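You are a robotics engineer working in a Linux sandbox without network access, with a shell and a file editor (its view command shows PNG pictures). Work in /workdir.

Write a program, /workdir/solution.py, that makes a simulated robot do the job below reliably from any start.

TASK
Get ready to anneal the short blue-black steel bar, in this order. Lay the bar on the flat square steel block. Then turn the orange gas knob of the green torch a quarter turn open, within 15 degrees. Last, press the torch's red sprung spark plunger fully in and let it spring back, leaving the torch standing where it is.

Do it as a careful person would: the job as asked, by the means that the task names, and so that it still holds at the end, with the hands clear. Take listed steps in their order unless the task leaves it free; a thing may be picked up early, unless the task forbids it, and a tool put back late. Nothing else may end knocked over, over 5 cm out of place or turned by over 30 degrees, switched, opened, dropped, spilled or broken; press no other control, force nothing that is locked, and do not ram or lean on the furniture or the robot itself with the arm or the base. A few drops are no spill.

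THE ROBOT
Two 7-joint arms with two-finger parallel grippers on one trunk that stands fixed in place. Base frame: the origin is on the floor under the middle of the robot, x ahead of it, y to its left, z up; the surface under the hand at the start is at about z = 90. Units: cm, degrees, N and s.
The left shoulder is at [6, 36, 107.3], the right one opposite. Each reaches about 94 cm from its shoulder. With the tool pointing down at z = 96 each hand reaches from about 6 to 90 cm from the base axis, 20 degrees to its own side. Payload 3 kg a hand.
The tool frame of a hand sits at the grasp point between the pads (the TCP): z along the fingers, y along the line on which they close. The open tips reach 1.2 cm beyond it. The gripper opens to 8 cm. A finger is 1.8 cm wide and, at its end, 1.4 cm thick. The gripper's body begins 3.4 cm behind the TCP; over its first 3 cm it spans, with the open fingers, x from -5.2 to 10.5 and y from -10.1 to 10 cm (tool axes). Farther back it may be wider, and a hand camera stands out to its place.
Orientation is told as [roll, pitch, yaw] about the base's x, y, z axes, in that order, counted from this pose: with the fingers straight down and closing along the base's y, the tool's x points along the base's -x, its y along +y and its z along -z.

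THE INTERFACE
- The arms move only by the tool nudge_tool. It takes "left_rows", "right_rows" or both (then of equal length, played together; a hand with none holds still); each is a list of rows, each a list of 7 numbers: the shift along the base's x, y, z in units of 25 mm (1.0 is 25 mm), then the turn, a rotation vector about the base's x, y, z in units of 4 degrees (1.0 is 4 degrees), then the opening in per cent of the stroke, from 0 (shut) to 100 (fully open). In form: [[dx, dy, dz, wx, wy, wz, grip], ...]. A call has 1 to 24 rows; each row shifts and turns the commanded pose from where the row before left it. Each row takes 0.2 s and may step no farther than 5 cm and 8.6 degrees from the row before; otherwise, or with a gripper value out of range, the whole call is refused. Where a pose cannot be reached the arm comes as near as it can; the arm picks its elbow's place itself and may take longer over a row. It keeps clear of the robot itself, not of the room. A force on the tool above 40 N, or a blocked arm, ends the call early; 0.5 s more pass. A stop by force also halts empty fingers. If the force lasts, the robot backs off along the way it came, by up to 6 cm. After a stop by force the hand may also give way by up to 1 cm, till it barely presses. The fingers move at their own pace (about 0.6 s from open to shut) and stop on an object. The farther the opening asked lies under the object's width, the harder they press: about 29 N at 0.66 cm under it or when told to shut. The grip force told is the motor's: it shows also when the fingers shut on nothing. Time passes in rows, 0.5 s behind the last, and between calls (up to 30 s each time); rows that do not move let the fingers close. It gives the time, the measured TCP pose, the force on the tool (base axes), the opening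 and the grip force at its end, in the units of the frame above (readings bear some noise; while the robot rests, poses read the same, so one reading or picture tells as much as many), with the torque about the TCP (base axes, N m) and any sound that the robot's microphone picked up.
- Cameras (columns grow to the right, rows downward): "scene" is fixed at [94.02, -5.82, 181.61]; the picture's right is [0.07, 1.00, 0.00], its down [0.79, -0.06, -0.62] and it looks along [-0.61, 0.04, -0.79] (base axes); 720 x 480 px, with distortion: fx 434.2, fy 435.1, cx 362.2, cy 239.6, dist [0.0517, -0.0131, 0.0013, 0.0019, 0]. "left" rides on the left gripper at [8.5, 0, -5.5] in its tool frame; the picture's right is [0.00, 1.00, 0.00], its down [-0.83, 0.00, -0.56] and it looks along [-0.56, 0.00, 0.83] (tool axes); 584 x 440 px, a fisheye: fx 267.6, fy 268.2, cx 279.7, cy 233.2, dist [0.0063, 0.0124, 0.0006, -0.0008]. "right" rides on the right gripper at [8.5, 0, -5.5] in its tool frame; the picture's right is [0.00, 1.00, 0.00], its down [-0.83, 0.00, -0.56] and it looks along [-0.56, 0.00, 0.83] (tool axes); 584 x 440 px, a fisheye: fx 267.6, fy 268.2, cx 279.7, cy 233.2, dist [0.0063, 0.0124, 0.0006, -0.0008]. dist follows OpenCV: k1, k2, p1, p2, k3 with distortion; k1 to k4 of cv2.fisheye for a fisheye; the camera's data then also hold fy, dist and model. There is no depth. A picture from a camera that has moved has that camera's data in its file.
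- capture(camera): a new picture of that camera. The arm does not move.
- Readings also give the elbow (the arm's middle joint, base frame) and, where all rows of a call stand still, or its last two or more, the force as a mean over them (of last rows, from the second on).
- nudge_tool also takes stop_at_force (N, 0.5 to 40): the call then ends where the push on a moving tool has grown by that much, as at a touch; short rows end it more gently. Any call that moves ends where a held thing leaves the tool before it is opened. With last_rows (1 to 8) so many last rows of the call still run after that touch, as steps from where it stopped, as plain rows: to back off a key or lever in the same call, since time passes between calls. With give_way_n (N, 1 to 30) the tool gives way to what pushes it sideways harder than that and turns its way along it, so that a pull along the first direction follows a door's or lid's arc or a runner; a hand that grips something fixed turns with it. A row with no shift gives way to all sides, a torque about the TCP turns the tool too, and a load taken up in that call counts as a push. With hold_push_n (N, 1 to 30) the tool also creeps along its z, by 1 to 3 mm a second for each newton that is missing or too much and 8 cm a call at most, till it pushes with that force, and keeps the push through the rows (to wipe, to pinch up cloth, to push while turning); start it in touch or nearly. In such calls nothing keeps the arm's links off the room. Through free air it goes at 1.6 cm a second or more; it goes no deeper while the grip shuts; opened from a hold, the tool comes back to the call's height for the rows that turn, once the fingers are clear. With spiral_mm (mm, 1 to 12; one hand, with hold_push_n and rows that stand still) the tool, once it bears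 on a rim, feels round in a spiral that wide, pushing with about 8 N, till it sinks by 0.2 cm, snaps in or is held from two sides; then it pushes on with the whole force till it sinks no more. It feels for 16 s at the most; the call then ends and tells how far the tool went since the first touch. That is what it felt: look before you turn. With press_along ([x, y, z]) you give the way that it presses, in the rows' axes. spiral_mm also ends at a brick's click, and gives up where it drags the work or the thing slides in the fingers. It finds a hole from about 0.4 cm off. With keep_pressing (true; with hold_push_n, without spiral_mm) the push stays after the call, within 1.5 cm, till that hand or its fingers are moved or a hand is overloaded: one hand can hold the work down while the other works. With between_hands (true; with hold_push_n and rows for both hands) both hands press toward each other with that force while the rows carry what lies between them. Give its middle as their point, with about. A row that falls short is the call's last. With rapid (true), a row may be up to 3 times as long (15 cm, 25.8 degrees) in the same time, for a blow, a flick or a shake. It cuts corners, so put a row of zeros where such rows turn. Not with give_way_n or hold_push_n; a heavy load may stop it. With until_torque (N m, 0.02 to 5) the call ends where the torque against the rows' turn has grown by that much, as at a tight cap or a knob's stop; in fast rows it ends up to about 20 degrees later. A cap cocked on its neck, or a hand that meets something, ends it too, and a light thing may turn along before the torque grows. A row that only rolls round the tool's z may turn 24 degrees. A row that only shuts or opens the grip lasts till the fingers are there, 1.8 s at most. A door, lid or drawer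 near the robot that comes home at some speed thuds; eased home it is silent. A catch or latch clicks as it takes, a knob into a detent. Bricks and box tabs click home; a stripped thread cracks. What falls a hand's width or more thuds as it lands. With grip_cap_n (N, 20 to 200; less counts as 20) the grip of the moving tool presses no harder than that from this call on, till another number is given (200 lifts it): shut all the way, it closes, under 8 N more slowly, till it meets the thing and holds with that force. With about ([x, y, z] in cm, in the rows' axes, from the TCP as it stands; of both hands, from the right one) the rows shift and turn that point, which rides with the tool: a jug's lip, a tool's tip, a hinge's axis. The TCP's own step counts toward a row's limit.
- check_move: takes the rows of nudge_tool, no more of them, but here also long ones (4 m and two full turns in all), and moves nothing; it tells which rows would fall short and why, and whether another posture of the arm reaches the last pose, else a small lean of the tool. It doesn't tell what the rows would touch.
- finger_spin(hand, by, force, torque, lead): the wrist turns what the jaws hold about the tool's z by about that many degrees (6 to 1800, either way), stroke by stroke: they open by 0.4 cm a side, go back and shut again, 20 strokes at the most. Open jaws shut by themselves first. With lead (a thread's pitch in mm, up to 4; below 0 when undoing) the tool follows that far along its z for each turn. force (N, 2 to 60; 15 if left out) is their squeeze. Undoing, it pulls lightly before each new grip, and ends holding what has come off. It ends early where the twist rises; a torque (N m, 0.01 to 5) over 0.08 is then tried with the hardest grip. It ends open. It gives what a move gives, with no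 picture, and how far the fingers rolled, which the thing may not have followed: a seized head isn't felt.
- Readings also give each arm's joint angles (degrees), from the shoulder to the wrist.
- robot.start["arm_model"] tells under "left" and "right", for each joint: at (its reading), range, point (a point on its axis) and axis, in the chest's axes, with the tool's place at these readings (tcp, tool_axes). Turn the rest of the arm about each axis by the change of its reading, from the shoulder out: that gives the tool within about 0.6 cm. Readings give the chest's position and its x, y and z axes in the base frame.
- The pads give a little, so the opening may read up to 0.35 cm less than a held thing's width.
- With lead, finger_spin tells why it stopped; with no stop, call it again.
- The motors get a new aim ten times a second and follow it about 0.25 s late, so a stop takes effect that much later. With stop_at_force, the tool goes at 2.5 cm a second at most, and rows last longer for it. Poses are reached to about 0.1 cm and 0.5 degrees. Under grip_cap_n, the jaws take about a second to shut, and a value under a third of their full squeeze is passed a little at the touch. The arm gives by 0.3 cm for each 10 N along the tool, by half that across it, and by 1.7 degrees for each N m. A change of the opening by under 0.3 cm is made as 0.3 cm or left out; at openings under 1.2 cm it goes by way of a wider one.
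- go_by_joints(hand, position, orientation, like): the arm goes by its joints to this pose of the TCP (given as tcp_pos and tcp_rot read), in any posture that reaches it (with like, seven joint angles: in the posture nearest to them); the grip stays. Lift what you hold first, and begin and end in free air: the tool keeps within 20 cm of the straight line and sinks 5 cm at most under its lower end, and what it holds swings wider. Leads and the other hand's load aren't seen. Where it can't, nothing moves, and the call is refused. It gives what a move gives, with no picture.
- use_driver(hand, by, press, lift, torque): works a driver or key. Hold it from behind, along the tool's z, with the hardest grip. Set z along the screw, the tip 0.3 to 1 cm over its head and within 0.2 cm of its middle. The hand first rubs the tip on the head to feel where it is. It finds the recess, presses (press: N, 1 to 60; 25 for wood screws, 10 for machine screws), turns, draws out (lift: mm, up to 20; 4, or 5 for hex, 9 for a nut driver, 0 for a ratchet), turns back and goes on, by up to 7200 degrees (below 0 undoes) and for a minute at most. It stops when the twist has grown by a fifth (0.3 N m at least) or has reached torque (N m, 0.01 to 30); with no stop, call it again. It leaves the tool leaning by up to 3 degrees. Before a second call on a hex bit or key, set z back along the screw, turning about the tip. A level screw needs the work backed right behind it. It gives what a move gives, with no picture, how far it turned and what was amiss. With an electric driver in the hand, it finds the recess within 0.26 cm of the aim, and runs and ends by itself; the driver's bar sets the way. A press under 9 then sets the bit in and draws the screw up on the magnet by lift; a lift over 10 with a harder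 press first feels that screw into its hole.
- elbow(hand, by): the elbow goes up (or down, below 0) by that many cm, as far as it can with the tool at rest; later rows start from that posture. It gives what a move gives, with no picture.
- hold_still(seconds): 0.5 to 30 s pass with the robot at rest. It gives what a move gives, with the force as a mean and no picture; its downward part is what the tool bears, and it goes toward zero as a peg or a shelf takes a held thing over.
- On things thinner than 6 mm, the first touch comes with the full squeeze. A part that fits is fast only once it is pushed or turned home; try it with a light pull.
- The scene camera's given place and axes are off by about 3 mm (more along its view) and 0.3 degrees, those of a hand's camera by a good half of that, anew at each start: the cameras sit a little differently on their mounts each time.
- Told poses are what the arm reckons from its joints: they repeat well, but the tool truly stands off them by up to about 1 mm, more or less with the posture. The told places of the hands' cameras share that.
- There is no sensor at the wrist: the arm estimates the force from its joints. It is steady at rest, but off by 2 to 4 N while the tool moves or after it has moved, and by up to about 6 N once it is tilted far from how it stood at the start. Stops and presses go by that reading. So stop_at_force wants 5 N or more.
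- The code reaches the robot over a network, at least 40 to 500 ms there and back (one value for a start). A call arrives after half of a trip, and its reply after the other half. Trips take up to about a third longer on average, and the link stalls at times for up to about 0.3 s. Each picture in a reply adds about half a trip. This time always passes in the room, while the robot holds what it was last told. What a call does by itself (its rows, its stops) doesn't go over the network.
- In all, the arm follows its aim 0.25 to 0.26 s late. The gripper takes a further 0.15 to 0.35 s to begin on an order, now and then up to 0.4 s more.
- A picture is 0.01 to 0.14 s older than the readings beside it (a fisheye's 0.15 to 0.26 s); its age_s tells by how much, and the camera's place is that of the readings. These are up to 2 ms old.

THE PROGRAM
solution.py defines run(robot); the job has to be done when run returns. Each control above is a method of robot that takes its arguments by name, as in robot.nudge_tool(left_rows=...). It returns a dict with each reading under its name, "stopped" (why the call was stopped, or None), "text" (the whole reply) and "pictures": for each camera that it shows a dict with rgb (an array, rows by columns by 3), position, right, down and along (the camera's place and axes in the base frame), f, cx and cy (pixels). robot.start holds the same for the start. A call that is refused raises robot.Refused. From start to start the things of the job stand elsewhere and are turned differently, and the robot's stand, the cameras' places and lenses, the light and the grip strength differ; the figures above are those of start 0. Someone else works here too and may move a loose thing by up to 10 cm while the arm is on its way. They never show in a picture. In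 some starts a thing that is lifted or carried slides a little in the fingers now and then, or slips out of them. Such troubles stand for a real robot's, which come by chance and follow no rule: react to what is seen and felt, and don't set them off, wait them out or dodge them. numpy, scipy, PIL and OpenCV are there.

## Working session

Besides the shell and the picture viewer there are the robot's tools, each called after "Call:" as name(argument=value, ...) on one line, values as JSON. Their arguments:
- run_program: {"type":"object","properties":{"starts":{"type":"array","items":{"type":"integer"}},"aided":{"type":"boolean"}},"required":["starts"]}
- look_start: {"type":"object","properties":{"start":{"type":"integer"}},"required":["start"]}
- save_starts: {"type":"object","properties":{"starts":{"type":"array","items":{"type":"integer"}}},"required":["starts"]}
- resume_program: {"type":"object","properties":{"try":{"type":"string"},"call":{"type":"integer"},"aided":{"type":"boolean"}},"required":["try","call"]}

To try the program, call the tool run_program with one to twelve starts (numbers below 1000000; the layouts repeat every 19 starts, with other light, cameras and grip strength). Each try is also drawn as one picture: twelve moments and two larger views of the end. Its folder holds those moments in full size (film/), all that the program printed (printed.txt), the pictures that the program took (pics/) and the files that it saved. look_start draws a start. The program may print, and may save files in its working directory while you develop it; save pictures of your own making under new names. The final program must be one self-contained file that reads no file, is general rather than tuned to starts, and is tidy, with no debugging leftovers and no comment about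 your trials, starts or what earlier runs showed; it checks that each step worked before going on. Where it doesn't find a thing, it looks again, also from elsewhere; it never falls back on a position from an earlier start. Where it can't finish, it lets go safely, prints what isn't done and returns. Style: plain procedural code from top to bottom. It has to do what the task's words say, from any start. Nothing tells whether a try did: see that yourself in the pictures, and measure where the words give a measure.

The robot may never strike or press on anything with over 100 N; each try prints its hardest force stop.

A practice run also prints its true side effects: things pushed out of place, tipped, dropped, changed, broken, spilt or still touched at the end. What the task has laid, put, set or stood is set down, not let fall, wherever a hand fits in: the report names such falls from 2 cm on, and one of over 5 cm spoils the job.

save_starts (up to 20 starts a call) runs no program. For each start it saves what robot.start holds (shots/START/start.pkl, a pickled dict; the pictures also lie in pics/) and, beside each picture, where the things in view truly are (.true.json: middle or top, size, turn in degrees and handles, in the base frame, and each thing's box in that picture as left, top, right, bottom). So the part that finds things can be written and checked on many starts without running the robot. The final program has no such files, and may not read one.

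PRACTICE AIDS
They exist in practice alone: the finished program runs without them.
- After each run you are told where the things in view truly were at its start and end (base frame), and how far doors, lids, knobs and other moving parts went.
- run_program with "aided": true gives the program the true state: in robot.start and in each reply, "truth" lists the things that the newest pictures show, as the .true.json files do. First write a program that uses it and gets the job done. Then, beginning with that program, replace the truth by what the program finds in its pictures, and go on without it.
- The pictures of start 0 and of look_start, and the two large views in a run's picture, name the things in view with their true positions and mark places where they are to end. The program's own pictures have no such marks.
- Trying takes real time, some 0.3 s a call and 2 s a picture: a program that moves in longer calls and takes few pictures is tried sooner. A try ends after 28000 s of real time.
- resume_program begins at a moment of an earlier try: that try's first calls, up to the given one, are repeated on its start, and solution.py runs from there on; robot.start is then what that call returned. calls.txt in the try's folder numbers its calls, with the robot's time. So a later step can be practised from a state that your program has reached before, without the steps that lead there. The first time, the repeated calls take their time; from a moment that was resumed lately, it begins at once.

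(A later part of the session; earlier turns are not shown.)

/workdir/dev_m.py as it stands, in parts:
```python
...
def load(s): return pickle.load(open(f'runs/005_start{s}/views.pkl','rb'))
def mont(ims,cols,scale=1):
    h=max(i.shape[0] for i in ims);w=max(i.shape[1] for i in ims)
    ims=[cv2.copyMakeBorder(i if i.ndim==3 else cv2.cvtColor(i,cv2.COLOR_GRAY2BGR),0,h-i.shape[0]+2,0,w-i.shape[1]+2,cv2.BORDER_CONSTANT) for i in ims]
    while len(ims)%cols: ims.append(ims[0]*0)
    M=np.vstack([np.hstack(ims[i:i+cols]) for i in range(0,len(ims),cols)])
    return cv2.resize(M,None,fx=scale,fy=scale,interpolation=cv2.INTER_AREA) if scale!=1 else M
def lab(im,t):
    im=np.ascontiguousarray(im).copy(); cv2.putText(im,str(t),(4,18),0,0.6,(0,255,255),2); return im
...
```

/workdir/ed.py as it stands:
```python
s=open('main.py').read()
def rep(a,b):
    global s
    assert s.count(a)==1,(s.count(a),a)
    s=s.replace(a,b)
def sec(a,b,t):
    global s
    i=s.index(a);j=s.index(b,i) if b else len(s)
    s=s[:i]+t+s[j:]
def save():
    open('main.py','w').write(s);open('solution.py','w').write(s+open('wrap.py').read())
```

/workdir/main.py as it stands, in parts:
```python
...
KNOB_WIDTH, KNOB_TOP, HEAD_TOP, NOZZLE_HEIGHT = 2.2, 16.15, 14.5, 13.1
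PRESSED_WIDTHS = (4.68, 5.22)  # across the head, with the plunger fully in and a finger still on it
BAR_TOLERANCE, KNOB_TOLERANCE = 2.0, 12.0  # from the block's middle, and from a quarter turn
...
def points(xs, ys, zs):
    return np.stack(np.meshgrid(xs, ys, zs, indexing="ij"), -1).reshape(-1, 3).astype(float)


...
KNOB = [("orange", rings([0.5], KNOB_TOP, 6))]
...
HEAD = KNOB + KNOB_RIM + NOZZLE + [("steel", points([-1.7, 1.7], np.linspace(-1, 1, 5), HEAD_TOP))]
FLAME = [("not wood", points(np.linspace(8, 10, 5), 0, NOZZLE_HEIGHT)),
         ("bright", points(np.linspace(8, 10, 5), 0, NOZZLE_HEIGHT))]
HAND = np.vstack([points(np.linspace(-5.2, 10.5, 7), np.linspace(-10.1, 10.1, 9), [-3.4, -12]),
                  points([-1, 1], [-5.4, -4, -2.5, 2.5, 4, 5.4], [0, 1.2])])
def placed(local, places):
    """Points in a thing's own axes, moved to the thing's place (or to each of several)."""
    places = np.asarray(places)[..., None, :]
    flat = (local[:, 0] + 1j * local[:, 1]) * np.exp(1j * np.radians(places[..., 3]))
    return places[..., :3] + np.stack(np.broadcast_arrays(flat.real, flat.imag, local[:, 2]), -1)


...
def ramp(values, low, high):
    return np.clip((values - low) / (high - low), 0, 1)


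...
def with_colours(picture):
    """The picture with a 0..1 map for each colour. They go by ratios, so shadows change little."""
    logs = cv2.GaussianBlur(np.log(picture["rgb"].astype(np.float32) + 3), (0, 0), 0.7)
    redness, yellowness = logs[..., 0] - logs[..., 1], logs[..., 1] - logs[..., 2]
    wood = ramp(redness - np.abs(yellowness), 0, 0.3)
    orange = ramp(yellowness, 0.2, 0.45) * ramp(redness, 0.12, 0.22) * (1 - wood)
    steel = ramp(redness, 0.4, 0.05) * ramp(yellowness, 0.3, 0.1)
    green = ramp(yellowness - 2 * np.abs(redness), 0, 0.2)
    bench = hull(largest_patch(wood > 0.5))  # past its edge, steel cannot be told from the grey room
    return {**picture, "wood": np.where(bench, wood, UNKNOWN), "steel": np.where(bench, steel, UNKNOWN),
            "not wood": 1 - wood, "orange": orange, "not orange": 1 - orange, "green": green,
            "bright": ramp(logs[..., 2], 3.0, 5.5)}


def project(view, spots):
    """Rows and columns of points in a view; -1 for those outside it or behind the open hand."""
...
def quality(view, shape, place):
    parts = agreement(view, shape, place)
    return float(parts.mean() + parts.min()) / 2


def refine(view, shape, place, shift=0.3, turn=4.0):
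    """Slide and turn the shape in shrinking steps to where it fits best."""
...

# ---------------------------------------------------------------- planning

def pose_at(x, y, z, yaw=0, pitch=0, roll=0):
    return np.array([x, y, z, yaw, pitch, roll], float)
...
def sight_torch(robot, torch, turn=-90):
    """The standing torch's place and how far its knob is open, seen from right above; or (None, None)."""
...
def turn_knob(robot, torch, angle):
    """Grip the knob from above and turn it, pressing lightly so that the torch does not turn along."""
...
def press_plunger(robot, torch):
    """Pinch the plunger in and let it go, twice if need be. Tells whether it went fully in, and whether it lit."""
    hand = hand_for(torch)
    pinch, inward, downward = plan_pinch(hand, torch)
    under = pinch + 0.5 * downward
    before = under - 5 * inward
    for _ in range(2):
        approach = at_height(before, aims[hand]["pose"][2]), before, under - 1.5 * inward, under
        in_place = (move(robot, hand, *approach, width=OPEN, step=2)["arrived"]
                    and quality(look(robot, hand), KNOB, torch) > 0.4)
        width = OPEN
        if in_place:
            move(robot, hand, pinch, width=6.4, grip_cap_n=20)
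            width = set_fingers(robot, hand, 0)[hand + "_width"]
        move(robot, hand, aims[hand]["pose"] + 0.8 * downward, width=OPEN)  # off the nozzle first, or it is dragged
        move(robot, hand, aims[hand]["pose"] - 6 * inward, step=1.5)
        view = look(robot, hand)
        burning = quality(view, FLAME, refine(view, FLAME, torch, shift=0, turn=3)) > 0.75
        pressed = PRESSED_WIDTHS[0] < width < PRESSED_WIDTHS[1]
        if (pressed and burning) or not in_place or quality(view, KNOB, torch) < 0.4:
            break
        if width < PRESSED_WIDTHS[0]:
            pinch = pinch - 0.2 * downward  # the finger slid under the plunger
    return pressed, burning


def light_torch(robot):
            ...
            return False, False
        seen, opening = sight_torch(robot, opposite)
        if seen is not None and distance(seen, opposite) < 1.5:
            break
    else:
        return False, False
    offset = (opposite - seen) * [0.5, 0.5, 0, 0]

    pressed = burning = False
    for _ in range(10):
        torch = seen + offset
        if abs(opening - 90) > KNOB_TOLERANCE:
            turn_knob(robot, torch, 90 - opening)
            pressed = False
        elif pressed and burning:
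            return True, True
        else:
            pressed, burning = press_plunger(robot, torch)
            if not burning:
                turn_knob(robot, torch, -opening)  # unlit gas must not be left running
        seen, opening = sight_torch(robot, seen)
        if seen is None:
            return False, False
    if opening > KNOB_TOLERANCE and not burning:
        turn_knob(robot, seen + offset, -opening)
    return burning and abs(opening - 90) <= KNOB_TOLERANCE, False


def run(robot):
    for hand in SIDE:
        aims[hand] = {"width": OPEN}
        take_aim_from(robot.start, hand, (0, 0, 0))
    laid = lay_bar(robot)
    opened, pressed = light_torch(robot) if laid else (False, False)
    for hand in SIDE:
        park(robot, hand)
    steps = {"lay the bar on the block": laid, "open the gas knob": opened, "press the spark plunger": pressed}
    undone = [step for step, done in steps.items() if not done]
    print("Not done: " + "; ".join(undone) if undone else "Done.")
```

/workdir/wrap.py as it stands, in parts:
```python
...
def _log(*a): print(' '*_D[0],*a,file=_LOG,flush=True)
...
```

Call:
run_program(starts=[19,24,26], aided=true)

```text
start 19: the program ran to its end; ended at 116 s after 52 calls; force stops 0; side effects: none; picture: runs/022_start19/film.png
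truly, at the start (base frame, cm): blued steel bar middle [26.8, 8.4, 90.7], turned -180.0 degrees; steel bench block top [63.6, -3.2, 92.0], turned -38.0 degrees; gas knob middle [40.5, -10.0, 105.6], turned to 0.0 degrees (shut 0.0, open 90.0); spark button middle [40.5, -7.3, 102.5], slid to -0.0 (shut 0.0, open 0.5); butane torch middle [40.5, -11.7, 97.2], turned -90.0 degrees; medium doming die middle [56.0, 27.0, 92.6], turned -90.0 degrees
truly, at the end (base frame, cm): blued steel bar middle [63.7, -3.6, 92.7], turned 60.0 degrees; steel bench block top [63.6, -3.2, 92.0], turned -38.0 degrees; gas knob middle [40.5, -10.2, 105.6], turned to 89.8 degrees (shut 0.0, open 90.0); spark button middle [40.6, -7.5, 102.5], slid to -0.0 (shut 0.0, open 0.5); medium ball punch middle [56.0, 46.6, 95.5], turned -90.0 degrees; small ball punch middle [56.0, 51.8, 95.3], turned -90.0 degrees
truly, parts that move: gas knob turns from 0 (shut) to 90 (open) degrees: 0 at the start, 0 to 89.8 on the way, 89.8 at the end; spark button slides from 0 (shut) to 5 (open) mm: -0 at the start, -0 to 5 on the way, -0 at the end; chain-nose pliers handle turns from 0 (shut) to 28 (open) degrees: 0 at the start, 0 to 0 on the way, 0 at the end
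Done.

start 24: the program ran to its end; ended at 107 s after 52 calls; force stops 0; side effects: none; picture: runs/022_start24/film.png
truly, at the start (base frame, cm): blued steel bar middle [41.4, -2.1, 90.7], turned 88.0 degrees; steel bench block top [62.3, -0.2, 92.0], turned -137.0 degrees; gas knob middle [50.5, -10.0, 105.6], turned to 0.0 degrees (shut 0.0, open 90.0); spark button middle [50.5, -7.3, 102.5], slid to -0.0 (shut 0.0, open 0.5); butane torch middle [50.5, -11.7, 97.2], turned -90.0 degrees
truly, at the end (base frame, cm): blued steel bar middle [62.4, -0.2, 92.7], turned -32.0 degrees; steel bench block top [62.3, -0.2, 92.0], turned -137.0 degrees; gas knob middle [51.0, -9.4, 105.6], turned to 89.7 degrees (shut 0.0, open 90.0); spark button middle [50.8, -6.7, 102.5], slid to -0.0 (shut 0.0, open 0.5)
truly, parts that move: gas knob turns from 0 (shut) to 90 (open) degrees: 0 at the start, 0 to 89.7 on the way, 89.7 at the end; spark button slides from 0 (shut) to 5 (open) mm: -0 at the start, -0 to 5 on the way, -0 at the end; chain-nose pliers handle turns from 0 (shut) to 28 (open) degrees: 0 at the start, 0 to 0 on the way, 0 at the end
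Done.

start 26: the program ran to its end; ended at 156 s after 77 calls; force stops 0; side effects: torch was pushed out of place; picture: runs/022_start26/film.png
truly, at the start (base frame, cm): blued steel bar middle [49.2, 23.9, 90.7], turned -89.0 degrees; steel bench block top [63.8, 18.6, 92.0], turned 72.0 degrees; gas knob middle [50.5, -5.0, 105.6], turned to 0.0 degrees (shut 0.0, open 90.0); spark button middle [50.5, -2.3, 102.5], slid to -0.0 (shut 0.0, open 0.5); butane torch middle [50.5, -6.7, 97.2], turned -90.0 degrees
truly, at the end (base frame, cm): blued steel bar middle [64.0, 18.5, 92.7], turned 77.0 degrees; steel bench block top [63.8, 18.6, 92.0], turned 72.0 degrees; gas knob middle [51.3, -5.4, 105.6], turned to 88.8 degrees (shut 0.0, open 90.0); spark button middle [52.9, -3.2, 102.5], slid to -0.0 (shut 0.0, open 0.5)
truly, parts that move: gas knob turns from 0 (shut) to 90 (open) degrees: 0 at the start, 0 to 89.8 on the way, 88.8 at the end; spark button slides from 0 (shut) to 5 (open) mm: -0 at the start, -0 to 5 on the way, -0 at the end; chain-nose pliers handle turns from 0 (shut) to 28 (open) degrees: 0 at the start, 0 to 0 on the way, 0 at the end
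Done.
```

```bash
cd /workdir && for s in 19 24 26; do echo == $s; awk '/grip_cap_n.: 200/{f=1} f' runs/022_start$s/log.txt | grep -E "'width': 0|turn': 6.5|quality \(\. (KNOB|other)|press_pl|TRUTH gas" | sed -E 's/ +/ /g; s/\(.*\) +(\{.*\} )?-> /-> /' | cut -c1-80 | head -14; done
```

```text
== 19
 move -> R(t83.2 True w2.03 F[-0.7, 1.1, 0.0] )
 move -> R(t88.1 True w2.03 F[-0.1, -0.7, 0.6] )
 quality -> 1.00
 move -> R(t101.5 True w4.97 F[-1.7, -0.7, 2.7] click)
 TRUTH gas knob [40.5, -10.2, 105.6] None None 89.8
 quality -> 1.00
 press_plunger -> (True True)
== 24
 move -> R(t75.4 True w2.0 F[1.3, 0.8, 1.5] )
 move -> R(t80.1 True w2.0 F[-0.7, -0.6, 0.9] )
 quality -> 0.83
 move -> R(t93.4 True w5.0 F[0.7, -1.7, 0.7] click)
 TRUTH gas knob [51.0, -9.4, 105.6] None None 89.7
 quality -> 0.99
 press_plunger -> (True True)
== 26
 move -> R(t76.5 True w2.07 F[1.3, -0.2, 0.7] )
 move -> R(t81.0 True w2.04 F[1.0, 1.8, 4.1] )
 quality -> 0.83
 move -> R(t92.0 True w4.98 F[2.4, 3.2, -1.9] click)
 TRUTH gas knob [50.9, -4.1, 105.6] None None 89.8
 quality -> 0.12
 quality -> 0.50
 quality -> 0.35
 quality -> 0.11
 press_plunger -> (False False)
 move -> R(t109.5 True w2.04 F[0.6, 1.0, 0.7] )
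 move -> R(t114.0 True w2.04 F[0.0, 1.3, 0.0] )
 TRUTH gas knob [51.4, -5.4, 105.6] None None 19.9
 move -> R(t126.8 True w2.07 F[1.3, 1.0, 1.0] )
```

```bash
cd /workdir && awk '/INJECT/{f=1} f' runs/022_start26/log.txt | sed -E 's/ +/ /g' | grep -E "move|capture|sight_torch" | sed -E 's/\(.*\) +(\{.*\} )?-> /-> /' | cut -c1-100 | head -18; python - <<'E'
from dev_m import *
ims=[]
for s,n in ((26,4),(24,2)):
    V=pickle.load(open(f'runs/022_start{s}/views.pkl','rb'));L=open(f'runs/022_start{s}/log.txt').read().split('INJECT')[0].split('\n')
    i=[int(l.split()[1]) for l in L if 'capture' in l][-1]
    for k in range(i,i+n):
        T=V[k][2];d=np.subtract(T['gas knob']['centre'],T['spark button']['centre'])
        ims.append(lab(V[k][1]['rgb'][:,:,::-1],f"{s} {k} {T['gas knob']['centre'][:2]} yaw {np.degrees(np.arctan2(d[1],d[0])):.0f}"))
cv2.imwrite('v/m.png',mont(ims,3,0.75))
E
```

```text
 move -> R(t90.7 True w6.39 F[2.7, 2.0, -3.0] )
 move -> R(t92.0 True w4.98 F[2.4, 3.2, -1.9] click)
 move -> R(t93.5 True w7.98 F[3.0, 2.4, -0.8] )
 move -> R(t95.4 True w7.98 F[3.1, 1.9, -2.3] )
 capture 19 left t None
 move -> R(t98.2 True w7.98 F[1.9, 0.9, -1.2] )
 capture 20 left t None
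 move -> R(t99.6 True w7.98 F[2.6, 1.7, -1.3] )
 move -> R(t101.5 True w7.98 F[3.1, 2.4, -1.6] )
 capture 21 left t None
 move -> R(t106.5 True w4.47 F[0.6, 1.0, -0.1] )
 move -> R(t108.2 True w4.47 F[1.0, 0.8, 0.3] )
 move -> R(t109.5 True w2.04 F[0.6, 1.0, 0.7] )
 move -> R(t114.0 True w2.04 F[0.0, 1.3, 0.0] )
 move -> R(t119.0 True w8.01 F[1.4, 0.2, -1.3] )
 capture 22 left t None
 sight_torch -> ([ 51.22 -5.26 90. 235.53] 21.08)
 move -> R(t123.3 True w4.5 F[0.4, 0.4, 0.2] )
```

View /workdir/v/m.png

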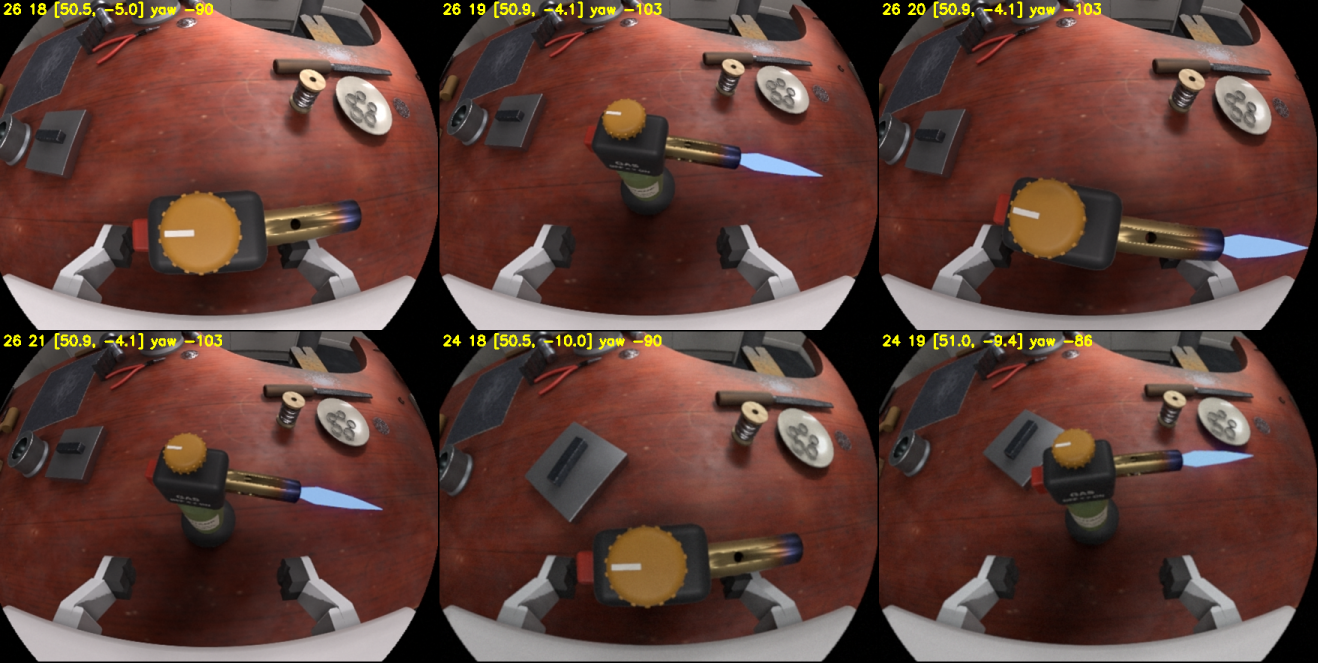

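```bash
cd /workdir && python - <<'E'
from ed import *
rep('''FLAME = [("not wood", points(np.linspace(8, 10, 5), 0, NOZZLE_HEIGHT)),
         ("bright", points(np.linspace(8, 10, 5), 0, NOZZLE_HEIGHT))]
''','''FLAME = [(colour, points(np.linspace(8, 10, 5), 0, NOZZLE_HEIGHT)) for colour in ("blue", "bright")]
''')
rep('''            "bright": ramp(logs[..., 2], 3.0, 5.5)}''','''            "blue": ramp(logs[..., 2] - logs[..., 0], 0.1, 0.3), "bright": ramp(logs[..., 2], 3.0, 5.5)}''')
rep('''

# ---------------------------------------------------------------- planning''','''

def sees_flame(view, torch):
    return max(quality(view, FLAME, torch + [0, 0, 0, turn]) for turn in range(-30, 31)) > 0.6


# ---------------------------------------------------------------- planning''')
rep('''        burning = quality(view, FLAME, refine(view, FLAME, torch, shift=0, turn=3)) > 0.75
        pressed = PRESSED_WIDTHS[0] < width < PRESSED_WIDTHS[1]
        if (pressed and burning) or not in_place or quality(view, KNOB, torch) < 0.4:
''','''        pressed, burning = PRESSED_WIDTHS[0] < width < PRESSED_WIDTHS[1], sees_flame(view, torch)
        if burning or not in_place or quality(view, KNOB, torch) < 0.7:
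''')
rep('''"""Pinch the plunger in and let it go, twice if need be. Tells whether it went fully in, and whether it lit."""''',
'''"""Pinch the plunger in and let it go; once more if no flame shows. Tells whether it went fully in, and lit."""''')
sec('''    pressed = burning = False
''','def run(','''    pressed = burning = False
    for _ in range(5):
        if abs(opening - 90) > KNOB_TOLERANCE:
            turn_knob(robot, seen + offset, 90 - opening)
            pressed = False
        else:
            pressed, burning = press_plunger(robot, seen + offset)
        seen, opening = sight_torch(robot, seen)
        if seen is None:
            return False, False
        if pressed and burning and abs(opening - 90) <= KNOB_TOLERANCE:
            return True, True
    if opening > KNOB_TOLERANCE and not burning:
        turn_knob(robot, seen + offset, -opening)  # unlit gas must not be left running
    return burning and abs(opening - 90) <= KNOB_TOLERANCE, False


''')
save()
E
cat > dev_fl.py <<'E'
from dev_m import *
import main as M,re
lit=[];un=[];br=[];kn=[]
for d in sorted(glob.glob('runs/01[6789]_*')+glob.glob('runs/022_*')):
    try: V=pickle.load(open(d+'/views.pkl','rb'))
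    except Exception: continue
    for l in open(d+'/log.txt'):
        if 'capture' in l: i=int(l.split()[1])
        if 'press_plunger' in l:
            p=np.array(re.findall(r'\[(.*?)\]',l)[0].split(),float);v=M.with_colours(V[i][1])
            q,t=max((M.quality(v,M.FLAME,p+[0,0,0,t]),t) for t in range(-30,31))
            (lit if 'True)' in l else un).append(round(q,2));kn.append(round(M.quality(v,M.KNOB,p),2))
            if 'True)' in l:
                r,c=M.project(v,M.placed(M.points(8.7,0,13.1),p+[0,0,0,t])).astype(int)[:,0];x=v['rgb'][r,c].astype(float)+3;br.append(round(np.log(x[2]/x[0]),2))
print(len(lit),sorted(lit)[:8],sorted(un),np.sort(br)[[0,1,2,len(br)//2,-1]],sorted(kn)[:8])
E
python dev_fl.py; cat main.py wrap.py - > solution.py <<'E'
_K={};_move0=move
def move(robot,hand,*poses,**kw):
    if kw.get('grip_cap_n')==20: _K['a']=_K.get('a',0)+1
    if kw.get('width')==0 and _K.get('a')==1: kw['width']=6.0;_log('INJECT weak')
    return _move0(robot,hand,*poses,**kw)
E
```

```text
42 [0.94, 0.95, 0.97, 0.97, 0.98, 0.99, 1.0, 1.0] [0.14, 0.14, 0.14, 0.15, 0.17, 0.18, 0.18, 0.18, 0.18, 0.99] [0.31 0.34 0.35 0.43 0.54] [0.5, 0.83, 0.83, 0.83, 0.83, 0.83, 0.83, 0.83]
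```

Call:
run_program(starts=[19,26], aided=true)

```text
start 19: the program ran to its end; ended at 125 s after 58 calls; force stops 0; side effects: none; picture: runs/023_start19/film.png
truly, at the start (base frame, cm): blued steel bar middle [26.8, 8.4, 90.7], turned -180.0 degrees; steel bench block top [63.6, -3.2, 92.0], turned -38.0 degrees; gas knob middle [40.5, -10.0, 105.6], turned to 0.0 degrees (shut 0.0, open 90.0); spark button middle [40.5, -7.3, 102.5], slid to -0.0 (shut 0.0, open 0.5); butane torch middle [40.5, -11.7, 97.2], turned -90.0 degrees; medium doming die middle [56.0, 27.0, 92.6], turned -90.0 degrees
truly, at the end (base frame, cm): blued steel bar middle [64.0, -3.3, 92.7], turned 150.0 degrees; steel bench block top [63.6, -3.2, 92.0], turned -38.0 degrees; gas knob middle [40.6, -10.0, 105.6], turned to 88.9 degrees (shut 0.0, open 90.0); spark button middle [40.6, -7.3, 102.5], slid to -0.0 (shut 0.0, open 0.5); medium ball punch middle [56.0, 46.6, 95.5], turned -90.0 degrees; small ball punch middle [56.0, 51.8, 95.3], turned -90.0 degrees
truly, parts that move: gas knob turns from 0 (shut) to 90 (open) degrees: 0 at the start, 0 to 88.9 on the way, 88.9 at the end; spark button slides from 0 (shut) to 5 (open) mm: -0 at the start, -0 to 5 on the way, -0 at the end; chain-nose pliers handle turns from 0 (shut) to 28 (open) degrees: 0 at the start, 0 to 0 on the way, 0 at the end
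Done.

start 26: the program ran to its end; ended at 114 s after 60 calls; force stops 0; side effects: none; picture: runs/023_start26/film.png
truly, at the start (base frame, cm): blued steel bar middle [49.2, 23.9, 90.7], turned -89.0 degrees; steel bench block top [63.8, 18.6, 92.0], turned 72.0 degrees; gas knob middle [50.5, -5.0, 105.6], turned to 0.0 degrees (shut 0.0, open 90.0); spark button middle [50.5, -2.3, 102.5], slid to -0.0 (shut 0.0, open 0.5); butane torch middle [50.5, -6.7, 97.2], turned -90.0 degrees
truly, at the end (base frame, cm): blued steel bar middle [64.1, 18.5, 92.7], turned 76.0 degrees; steel bench block top [63.8, 18.6, 92.0], turned 72.0 degrees; gas knob middle [50.5, -5.0, 105.6], turned to 89.6 degrees (shut 0.0, open 90.0); spark button middle [50.5, -2.3, 102.5], slid to -0.0 (shut 0.0, open 0.5)
truly, parts that move: gas knob turns from 0 (shut) to 90 (open) degrees: 0 at the start, 0 to 89.6 on the way, 89.6 at the end; spark button slides from 0 (shut) to 5 (open) mm: -0 at the start, -0 to 5 on the way, -0 at the end; chain-nose pliers handle turns from 0 (shut) to 28 (open) degrees: 0 at the start, 0 to 0 on the way, 0 at the end
Done.
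```

```bash
cd /workdir && for s in 19 26; do echo == $s; awk '/grip_cap_n.: 200/{f=1} f' runs/023_start$s/log.txt | grep -E " move |press_pl|TRUTH gas" | sed -E 's/ +/ /g; s/\(.*\) +(\{.*\} )?-> /\1-> /' | cut -c1-100 | head -18; done
```

```text
== 19
 move {'width': 4.5, 'grip_cap_n': 200} -> R(t77.9 True w4.5 F[-1.2, -0.5, 0.0] )
 move {'step': 0.5, 'stop_at_force': 8} -> R(t79.9 True w4.5 F[0.3, -1.2, 2.3] )
 move {'width': 0} -> R(t81.9 True w2.03 F[0.5, -0.9, 2.3] )
 move {'turn': 6.5} -> R(t86.7 True w2.03 F[-0.2, -1.6, 0.2] )
 move {'width': 8.0} -> R(t90.2 True w7.99 F[-1.1, -0.3, 1.1] )
 move {'width': 8.0, 'step': 2} -> R(t95.5 True w7.99 F[-1.9, 0.2, 0.5] )
 move {'width': 6.4, 'grip_cap_n': 20} -> R(t98.0 True w6.39 F[-0.3, -1.6, -0.5] )
 move {'width': 6.0} -> R(t99.7 True w5.99 F[0.0, -1.6, -1.4] )
 move {'width': 8.0} -> R(t101.4 True w7.99 F[-1.0, -1.5, 2.4] )
 move {'step': 1.5} -> R(t103.4 True w7.99 F[-0.5, 0.3, -1.3] )
 move {'width': 8.0, 'step': 2} -> R(t106.9 True w7.99 F[-0.5, -0.2, 0.7] )
 move {'width': 6.4, 'grip_cap_n': 20} -> R(t109.3 True w6.39 F[-1.4, -1.5, -0.5] )
 move {'width': 0} -> R(t111.2 True w5.06 F[-1.4, -1.4, -0.4] click)
 move {'width': 8.0} -> R(t113.0 True w7.99 F[0.4, 0.0, 0.6] )
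 move {'step': 1.5} -> R(t115.0 True w7.99 F[0.0, -0.9, -1.8] )
 press_plunger -> (True True)
 move {'width': 8.0} -> R(t119.2 True w7.99 F[0.6, 0.5, -0.7] )
 move {'width': 8.0} -> R(t125.1 True w7.99 F[-0.7, -0.2, -1.7] )
== 26
 move {'width': 4.5, 'grip_cap_n': 200} -> R(t72.0 True w4.5 F[1.0, 0.5, 2.0] )
 move {'step': 0.5, 'stop_at_force': 8} -> R(t73.7 True w4.5 F[1.2, 0.1, -0.2] )
 move {'width': 0} -> R(t75.5 True w2.07 F[1.0, 0.0, -0.1] )
 move {'turn': 6.5} -> R(t80.0 True w2.01 F[0.0, 1.0, 1.3] )
 move {'width': 8.0} -> R(t83.3 True w7.98 F[1.1, 0.1, 0.0] )
 move {'width': 8.0, 'step': 2} -> R(t88.3 True w7.98 F[1.9, 1.5, -2.2] )
 move {'width': 6.4, 'grip_cap_n': 20} -> R(t89.9 True w6.39 F[1.0, 1.0, -1.7] )
 move {'width': 6.0} -> R(t91.3 True w6.0 F[1.0, 1.3, -1.8] )
 move {'width': 8.0} -> R(t92.8 True w7.98 F[2.4, 1.2, -1.1] )
 move {'step': 1.5} -> R(t94.7 True w7.98 F[2.5, 0.6, -2.2] )
 move {'width': 8.0, 'step': 2} -> R(t97.7 True w7.98 F[3.2, 2.0, -1.2] )
 move {'width': 6.4, 'grip_cap_n': 20} -> R(t99.2 True w6.39 F[3.0, 1.3, -1.2] )
 move {'width': 0} -> R(t101.1 True w5.04 F[3.4, 1.6, -1.2] click)
 move {'width': 8.0} -> R(t102.8 True w8.01 F[2.7, 2.0, -2.2] )
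 move {'step': 1.5} -> R(t104.7 True w8.01 F[2.2, 1.4, -2.1] )
 press_plunger -> (True True)
 move {'width': 8.0} -> R(t108.5 True w8.01 F[1.3, 0.3, -0.3] )
 move {'width': 8.0} -> R(t113.6 True w8.01 F[-0.6, 0.9, 0.5] )
```

```bash
cd /workdir && cp main.py solution.py && awk 'length>120{print FNR}' solution.py; grep -nE "open\(|pickle|truth|_log" solution.py; python - <<'E'
import ast,re
s=open('/workdir/solution.py').read();t=ast.parse(s)
names=[n.name for n in t.body if isinstance(n,ast.FunctionDef)]+[x.id for n in t.body if isinstance(n,ast.Assign) for x in ast.walk(n.targets[0]) if isinstance(x,ast.Name)]
print('unused',[n for n in names if len(re.findall(r'\b'+n+r'\b',s))<2],len(s.split('\n')))
import random;random.seed(5)
print([19*random.randrange(100,52000)+k%19 for k in range(13,13+38)])
E
```

```text
unused ['run'] 706
[777531, 319974, 925562, 448340, 861648, 923209, 813789, 661885, 38002, 581688, 968111, 312004, 809995, 66469, 197209, 142870, 464845, 585971, 308933, 476020, 678979, 128873, 716563, 312377, 18239, 912342, 271758, 510114, 349907, 228612, 955363, 486824, 200628, 950635, 91475, 174696, 771335, 770747]
```

Call:
run_program(starts=[777531,319974,925562,448340,861648,923209,813789,661885,38002,581688,968111,312004])

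```text
start 777531: the program ran to its end; ended at 111 s after 52 calls; force stops 0; side effects: none; picture: runs/024_start777531/film.png
truly, at the start (base frame, cm): blued steel bar middle [49.6, 37.0, 90.7], turned 20.0 degrees; steel bench block top [66.8, 14.1, 92.0], turned 166.0 degrees; gas knob middle [50.5, -5.0, 105.6], turned to 0.0 degrees (shut 0.0, open 90.0); spark button middle [50.5, -2.3, 102.5], slid to -0.0 (shut 0.0, open 0.5); butane torch middle [50.5, -6.7, 97.2], turned -90.0 degrees; medium doming die middle [66.0, 32.0, 92.6], turned -90.0 degrees
truly, at the end (base frame, cm): blued steel bar middle [66.9, 14.4, 92.7], turned 80.0 degrees; steel bench block top [66.8, 14.1, 92.0], turned 166.0 degrees; gas knob middle [50.5, -5.4, 105.6], turned to 87.5 degrees (shut 0.0, open 90.0); spark button middle [50.4, -2.7, 102.5], slid to -0.0 (shut 0.0, open 0.5)
truly, parts that move: gas knob turns from 0 (shut) to 90 (open) degrees: 0 at the start, 0 to 87.5 on the way, 87.5 at the end; spark button slides from 0 (shut) to 5 (open) mm: -0 at the start, -0 to 5 on the way, -0 at the end; chain-nose pliers handle turns from 0 (shut) to 28 (open) degrees: 0 at the start, 0 to 0 on the way, 0 at the end
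Done.

start 319974: the program ran to its end; ended at 91 s after 51 calls; force stops 0; side effects: none; picture: runs/024_start319974/film.png
truly, at the start (base frame, cm): blued steel bar middle [34.3, 9.3, 90.7], turned -10.0 degrees; steel bench block top [62.4, 3.4, 92.0], turned -132.0 degrees; gas knob middle [45.5, -5.0, 105.6], turned to 0.0 degrees (shut 0.0, open 90.0); spark button middle [45.5, -2.3, 102.5], slid to -0.0 (shut 0.0, open 0.5); butane torch middle [45.5, -6.7, 97.2], turned -90.0 degrees
truly, at the end (base frame, cm): blued steel bar middle [62.3, 3.2, 92.7], turned -130.0 degrees; steel bench block top [62.4, 3.4, 92.0], turned -132.0 degrees; gas knob middle [45.5, -5.1, 105.6], turned to 89.9 degrees (shut 0.0, open 90.0); spark button middle [45.6, -2.4, 102.5], slid to -0.0 (shut 0.0, open 0.5)
truly, parts that move: gas knob turns from 0 (shut) to 90 (open) degrees: 0 at the start, 0 to 89.9 on the way, 89.9 at the end; spark button slides from 0 (shut) to 5 (open) mm: -0 at the start, -0 to 5 on the way, -0 at the end; chain-nose pliers handle turns from 0 (shut) to 28 (open) degrees: 0 at the start, 0 to 0 on the way, 0 at the end
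Done.

start 925562: the program ran to its end; ended at 92 s after 52 calls; force stops 0; side effects: none; picture: runs/024_start925562/film.png
truly, at the start (base frame, cm): blued steel bar middle [37.2, -2.0, 90.7], turned 125.0 degrees; steel bench block top [63.6, -11.9, 92.0], turned 69.0 degrees; gas knob middle [45.5, -10.0, 105.6], turned to 0.0 degrees (shut 0.0, open 90.0); spark button middle [45.5, -7.3, 102.5], slid to -0.0 (shut 0.0, open 0.5); butane torch middle [45.5, -11.7, 97.2], turned -90.0 degrees; binding wire spool middle [61.0, -22.5, 92.5], turned -90.0 degrees; silver ring middle [58.5, -33.7, 90.6], turned -90.0 degrees; silver ring middle [59.3, -31.3, 90.6], turned -90.0 degrees; parts dish middle [60.5, -33.0, 90.9], turned -90.0 degrees; silver ring middle [60.5, -35.1, 90.6], turned -90.0 degrees; silver ring middle [61.7, -31.3, 90.6], turned -90.0 degrees; silver ring middle [62.5, -33.6, 90.6], turned -90.0 degrees; medium doming die middle [61.0, 27.0, 92.6], turned -90.0 degrees
truly, at the end (base frame, cm): blued steel bar middle [63.6, -12.1, 92.7], turned 49.0 degrees; steel bench block top [63.6, -11.9, 92.0], turned 69.0 degrees; gas knob middle [45.5, -10.1, 105.6], turned to 89.3 degrees (shut 0.0, open 90.0); spark button middle [45.5, -7.4, 102.5], slid to -0.0 (shut 0.0, open 0.5)
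truly, parts that move: gas knob turns from 0 (shut) to 90 (open) degrees: 0 at the start, 0 to 89.3 on the way, 89.3 at the end; spark button slides from 0 (shut) to 5 (open) mm: -0 at the start, -0 to 5 on the way, -0 at the end; chain-nose pliers handle turns from 0 (shut) to 28 (open) degrees: 0 at the start, 0 to 0 on the way, 0 at the end
Done.

start 448340: the program ran to its end; ended at 101 s after 52 calls; force stops 0; side effects: none; picture: runs/024_start448340/film.png
truly, at the start (base frame, cm): blued steel bar middle [44.2, 31.2, 90.7], turned -51.0 degrees; steel bench block top [49.0, 12.4, 92.0], turned 58.0 degrees; gas knob middle [40.5, -10.0, 105.6], turned to 0.0 degrees (shut 0.0, open 90.0); spark button middle [40.5, -7.3, 102.5], slid to -0.0 (shut 0.0, open 0.5); medium ball punch middle [56.0, 46.6, 95.5], turned -90.0 degrees; butane torch middle [40.5, -11.7, 97.2], turned -90.0 degrees; small ball punch middle [56.0, 51.8, 95.3], turned -90.0 degrees; medium doming die middle [56.0, 27.0, 92.6], turned -90.0 degrees; smaller ball punch middle [56.0, 57.0, 95.2], turned -90.0 degrees; binding wire spool middle [56.0, -22.5, 92.5], turned -90.0 degrees
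truly, at the end (base frame, cm): blued steel bar middle [49.3, 12.5, 92.7], turned 68.0 degrees; steel bench block top [49.0, 12.4, 92.0], turned 58.0 degrees; gas knob middle [40.5, -10.0, 105.6], turned to 88.6 degrees (shut 0.0, open 90.0); spark button middle [40.5, -7.3, 102.5], slid to -0.0 (shut 0.0, open 0.5); medium ball punch middle [56.0, 46.6, 95.5], turned -90.0 degrees; small ball punch middle [56.0, 51.8, 95.3], turned -90.0 degrees
truly, parts that move: gas knob turns from 0 (shut) to 90 (open) degrees: 0 at the start, 0 to 88.7 on the way, 88.6 at the end; spark button slides from 0 (shut) to 5 (open) mm: -0 at the start, -0 to 5 on the way, -0 at the end; chain-nose pliers handle turns from 0 (shut) to 28 (open) degrees: 0 at the start, 0 to 0 on the way, 0 at the end
Done.

start 861648: the program ran to its end; ended at 93 s after 51 calls; force stops 0; side effects: none; picture: runs/024_start861648/film.png
truly, at the start (base frame, cm): blued steel bar middle [43.1, 29.0, 90.7], turned 107.0 degrees; steel bench block top [58.0, 8.1, 92.0], turned -16.0 degrees; gas knob middle [45.5, -5.0, 105.6], turned to 0.0 degrees (shut 0.0, open 90.0); spark button middle [45.5, -2.3, 102.5], slid to -0.0 (shut 0.0, open 0.5); butane torch middle [45.5, -6.7, 97.2], turned -90.0 degrees; binding wire spool middle [61.0, -17.5, 92.5], turned -90.0 degrees; silver ring middle [59.3, -26.3, 90.6], turned -90.0 degrees; silver ring middle [58.5, -28.7, 90.6], turned -90.0 degrees
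truly, at the end (base frame, cm): blued steel bar middle [57.9, 8.0, 92.7], turned 93.0 degrees; steel bench block top [58.0, 8.1, 92.0], turned -16.0 degrees; gas knob middle [45.6, -5.1, 105.6], turned to 89.5 degrees (shut 0.0, open 90.0); spark button middle [45.6, -2.4, 102.5], slid to -0.0 (shut 0.0, open 0.5)
truly, parts that move: gas knob turns from 0 (shut) to 90 (open) degrees: 0 at the start, 0 to 89.5 on the way, 89.5 at the end; spark button slides from 0 (shut) to 5 (open) mm: -0 at the start, -0 to 5 on the way, -0 at the end; chain-nose pliers handle turns from 0 (shut) to 28 (open) degrees: 0 at the start, 0 to 0 on the way, 0 at the end
Done.

start 923209: the program ran to its end; ended at 103 s after 52 calls; force stops 0; side effects: none; picture: runs/024_start923209/film.png
truly, at the start (base frame, cm): blued steel bar middle [42.6, 21.8, 90.7], turned -51.0 degrees; steel bench block top [55.5, -9.6, 92.0], turned -178.0 degrees; gas knob middle [40.5, -10.0, 105.6], turned to 0.0 degrees (shut 0.0, open 90.0); spark button middle [40.5, -7.3, 102.5], slid to -0.0 (shut 0.0, open 0.5)
truly, at the end (base frame, cm): blued steel bar middle [55.4, -9.6, 92.7], turned 84.0 degrees; steel bench block top [55.5, -9.6, 92.0], turned -178.0 degrees; gas knob middle [40.6, -10.2, 105.6], turned to 88.9 degrees (shut 0.0, open 90.0); spark button middle [40.5, -7.5, 102.5], slid to -0.0 (shut 0.0, open 0.5); medium ball punch middle [56.0, 46.6, 95.5], turned -90.0 degrees; small ball punch middle [56.0, 51.8, 95.3], turned -90.0 degrees
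truly, parts that move: gas knob turns from 0 (shut) to 90 (open) degrees: 0 at the start, 0 to 88.9 on the way, 88.9 at the end; spark button slides from 0 (shut) to 5 (open) mm: -0 at the start, -0 to 5 on the way, -0 at the end; chain-nose pliers handle turns from 0 (shut) to 28 (open) degrees: 0 at the start, 0 to 0 on the way, 0 at the end
Done.

start 813789: the program ran to its end; ended at 100 s after 52 calls; force stops 0; side effects: none; picture: runs/024_start813789/film.png
truly, at the start (base frame, cm): blued steel bar middle [26.8, 8.4, 90.7], turned -180.0 degrees; steel bench block top [63.6, -3.2, 92.0], turned -38.0 degrees; gas knob middle [40.5, -10.0, 105.6], turned to 0.0 degrees (shut 0.0, open 90.0); spark button middle [40.5, -7.3, 102.5], slid to -0.0 (shut 0.0, open 0.5); butane torch middle [40.5, -11.7, 97.2], turned -90.0 degrees
truly, at the end (base frame, cm): blued steel bar middle [63.4, -3.2, 92.7], turned 60.0 degrees; steel bench block top [63.6, -3.2, 92.0], turned -38.0 degrees; gas knob middle [40.5, -10.2, 105.6], turned to 87.4 degrees (shut 0.0, open 90.0); spark button middle [40.4, -7.5, 102.5], slid to -0.0 (shut 0.0, open 0.5); medium ball punch middle [56.0, 46.6, 95.5], turned -90.0 degrees; small ball punch middle [56.0, 51.8, 95.3], turned -90.0 degrees
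truly, parts that move: gas knob turns from 0 (shut) to 90 (open) degrees: 0 at the start, 0 to 87.4 on the way, 87.4 at the end; spark button slides from 0 (shut) to 5 (open) mm: -0 at the start, -0 to 5 on the way, -0 at the end; chain-nose pliers handle turns from 0 (shut) to 28 (open) degrees: 0 at the start, 0 to 0 on the way, 0 at the end
Done.

start 661885: the program ran to its end; ended at 120 s after 54 calls; force stops 0; side effects: none; picture: runs/024_start661885/film.png
truly, at the start (base frame, cm): blued steel bar middle [40.3, 8.5, 90.7], turned -100.0 degrees; steel bench block top [65.3, -17.2, 92.0], turned -75.0 degrees; gas knob middle [45.5, -15.0, 105.6], turned to 0.0 degrees (shut 0.0, open 90.0); spark button middle [45.5, -12.3, 102.5], slid to -0.0 (shut 0.0, open 0.5); silver ring middle [58.5, -38.7, 90.6], turned -90.0 degrees; silver ring middle [60.5, -40.1, 90.6], turned -90.0 degrees; silver ring middle [59.3, -36.3, 90.6], turned -90.0 degrees; parts dish middle [60.5, -38.0, 90.9], turned -90.0 degrees; silver ring middle [62.5, -38.6, 90.6], turned -90.0 degrees; silver ring middle [61.7, -36.3, 90.6], turned -90.0 degrees; binding wire spool middle [61.0, -27.5, 92.5], turned -90.0 degrees; pendant blank middle [61.5, -49.0, 90.1], turned -90.0 degrees; hand file middle [68.0, -37.5, 91.1], turned -86.0 degrees; butane torch middle [45.5, -16.7, 97.2], turned -90.0 degrees
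truly, at the end (base frame, cm): blued steel bar middle [65.2, -17.2, 92.7], turned -70.0 degrees; steel bench block top [65.3, -17.2, 92.0], turned -75.0 degrees; gas knob middle [45.5, -15.1, 105.6], turned to 89.5 degrees (shut 0.0, open 90.0); spark button middle [45.5, -12.3, 102.5], slid to -0.0 (shut 0.0, open 0.5)
truly, parts that move: gas knob turns from 0 (shut) to 90 (open) degrees: 0 at the start, 0 to 89.6 on the way, 89.5 at the end; spark button slides from 0 (shut) to 5 (open) mm: -0 at the start, -0 to 5 on the way, -0 at the end; chain-nose pliers handle turns from 0 (shut) to 28 (open) degrees: 0 at the start, 0 to 0 on the way, 0 at the end
Done.

start 38002: the program ran to its end; ended at 114 s after 52 calls; force stops 0; side effects: none; picture: runs/024_start38002/film.png
truly, at the start (base frame, cm): blued steel bar middle [48.3, 23.7, 90.7], turned 87.0 degrees; steel bench block top [60.0, -5.6, 92.0], turned -168.0 degrees; gas knob middle [45.5, -15.0, 105.6], turned to 0.0 degrees (shut 0.0, open 90.0); spark button middle [45.5, -12.3, 102.5], slid to -0.0 (shut 0.0, open 0.5); butane torch middle [45.5, -16.7, 97.2], turned -90.0 degrees
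truly, at the end (base frame, cm): blued steel bar middle [60.0, -5.5, 92.7], turned 117.0 degrees; steel bench block top [60.0, -5.6, 92.0], turned -168.0 degrees; gas knob middle [45.5, -15.1, 105.6], turned to 89.2 degrees (shut 0.0, open 90.0); spark button middle [45.6, -12.4, 102.5], slid to -0.0 (shut 0.0, open 0.5)
truly, parts that move: gas knob turns from 0 (shut) to 90 (open) degrees: 0 at the start, 0 to 89.2 on the way, 89.2 at the end; spark button slides from 0 (shut) to 5 (open) mm: -0 at the start, -0 to 5 on the way, -0 at the end; chain-nose pliers handle turns from 0 (shut) to 28 (open) degrees: 0 at the start, 0 to 0 on the way, 0 at the end
Done.

start 581688: the program ran to its end; ended at 96 s after 51 calls; force stops 0; side effects: none; picture: runs/024_start581688/film.png
truly, at the start (base frame, cm): blued steel bar middle [48.9, 7.9, 90.7], turned -153.0 degrees; steel bench block top [74.4, -3.0, 92.0], turned 64.0 degrees; gas knob middle [50.5, -10.0, 105.6], turned to 0.0 degrees (shut 0.0, open 90.0); spark button middle [50.5, -7.3, 102.5], slid to -0.0 (shut 0.0, open 0.5); medium doming die middle [66.0, 27.0, 92.6], turned -90.0 degrees; butane torch middle [50.5, -11.7, 97.2], turned -90.0 degrees
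truly, at the end (base frame, cm): blued steel bar middle [74.4, -3.4, 92.7], turned 162.0 degrees; steel bench block top [74.4, -3.0, 92.0], turned 64.0 degrees; gas knob middle [50.5, -10.0, 105.6], turned to 89.6 degrees (shut 0.0, open 90.0); spark button middle [50.6, -7.2, 102.5], slid to -0.0 (shut 0.0, open 0.5)
truly, parts that move: gas knob turns from 0 (shut) to 90 (open) degrees: 0 at the start, 0 to 89.6 on the way, 89.6 at the end; spark button slides from 0 (shut) to 5 (open) mm: -0 at the start, -0 to 5 on the way, -0 at the end; chain-nose pliers handle turns from 0 (shut) to 28 (open) degrees: 0 at the start, 0 to 0 on the way, 0 at the end
Done.

start 968111: the program ran to its end; ended at 97 s after 51 calls; force stops 0; side effects: none; picture: runs/024_start968111/film.png
truly, at the start (base frame, cm): blued steel bar middle [28.1, 5.6, 90.7], turned 108.0 degrees; steel bench block top [52.6, -1.9, 92.0], turned -46.0 degrees; gas knob middle [40.5, -5.0, 105.6], turned to 0.0 degrees (shut 0.0, open 90.0); spark button middle [40.5, -2.3, 102.5], slid to -0.0 (shut 0.0, open 0.5); medium doming die middle [56.0, 32.0, 92.6], turned -90.0 degrees; medium ball punch middle [56.0, 51.6, 95.5], turned -90.0 degrees
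truly, at the end (base frame, cm): blued steel bar middle [52.6, -1.9, 92.7], turned 18.0 degrees; steel bench block top [52.6, -1.9, 92.0], turned -46.0 degrees; gas knob middle [40.5, -5.1, 105.6], turned to 87.9 degrees (shut 0.0, open 90.0); spark button middle [40.5, -2.4, 102.5], slid to -0.0 (shut 0.0, open 0.5); medium ball punch middle [56.0, 51.6, 95.5], turned -90.0 degrees
truly, parts that move: gas knob turns from 0 (shut) to 90 (open) degrees: 0 at the start, 0 to 87.9 on the way, 87.9 at the end; spark button slides from 0 (shut) to 5 (open) mm: -0 at the start, -0 to 5 on the way, -0 at the end; chain-nose pliers handle turns from 0 (shut) to 28 (open) degrees: 0 at the start, 0 to 0 on the way, 0 at the end
Done.

start 312004: the program ran to its end; ended at 96 s after 52 calls; force stops 0; side effects: none; picture: runs/024_start312004/film.png
truly, at the start (base frame, cm): blued steel bar middle [41.4, -2.1, 90.7], turned 88.0 degrees; steel bench block top [62.3, -0.2, 92.0], turned -137.0 degrees; gas knob middle [50.5, -10.0, 105.6], turned to 0.0 degrees (shut 0.0, open 90.0); spark button middle [50.5, -7.3, 102.5], slid to -0.0 (shut 0.0, open 0.5); butane torch middle [50.5, -11.7, 97.2], turned -90.0 degrees; binding wire spool middle [66.0, -22.5, 92.5], turned -90.0 degrees
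truly, at the end (base frame, cm): blued steel bar middle [62.0, -0.2, 92.7], turned -32.0 degrees; steel bench block top [62.3, -0.2, 92.0], turned -137.0 degrees; gas knob middle [50.6, -10.0, 105.6], turned to 89.8 degrees (shut 0.0, open 90.0); spark button middle [50.6, -7.3, 102.5], slid to -0.0 (shut 0.0, open 0.5)
truly, parts that move: gas knob turns from 0 (shut) to 90 (open) degrees: 0 at the start, 0 to 89.8 on the way, 89.8 at the end; spark button slides from 0 (shut) to 5 (open) mm: -0 at the start, -0 to 5 on the way, -0 at the end; chain-nose pliers handle turns from 0 (shut) to 28 (open) degrees: 0 at the start, 0 to 0 on the way, 0 at the end
Done.
```

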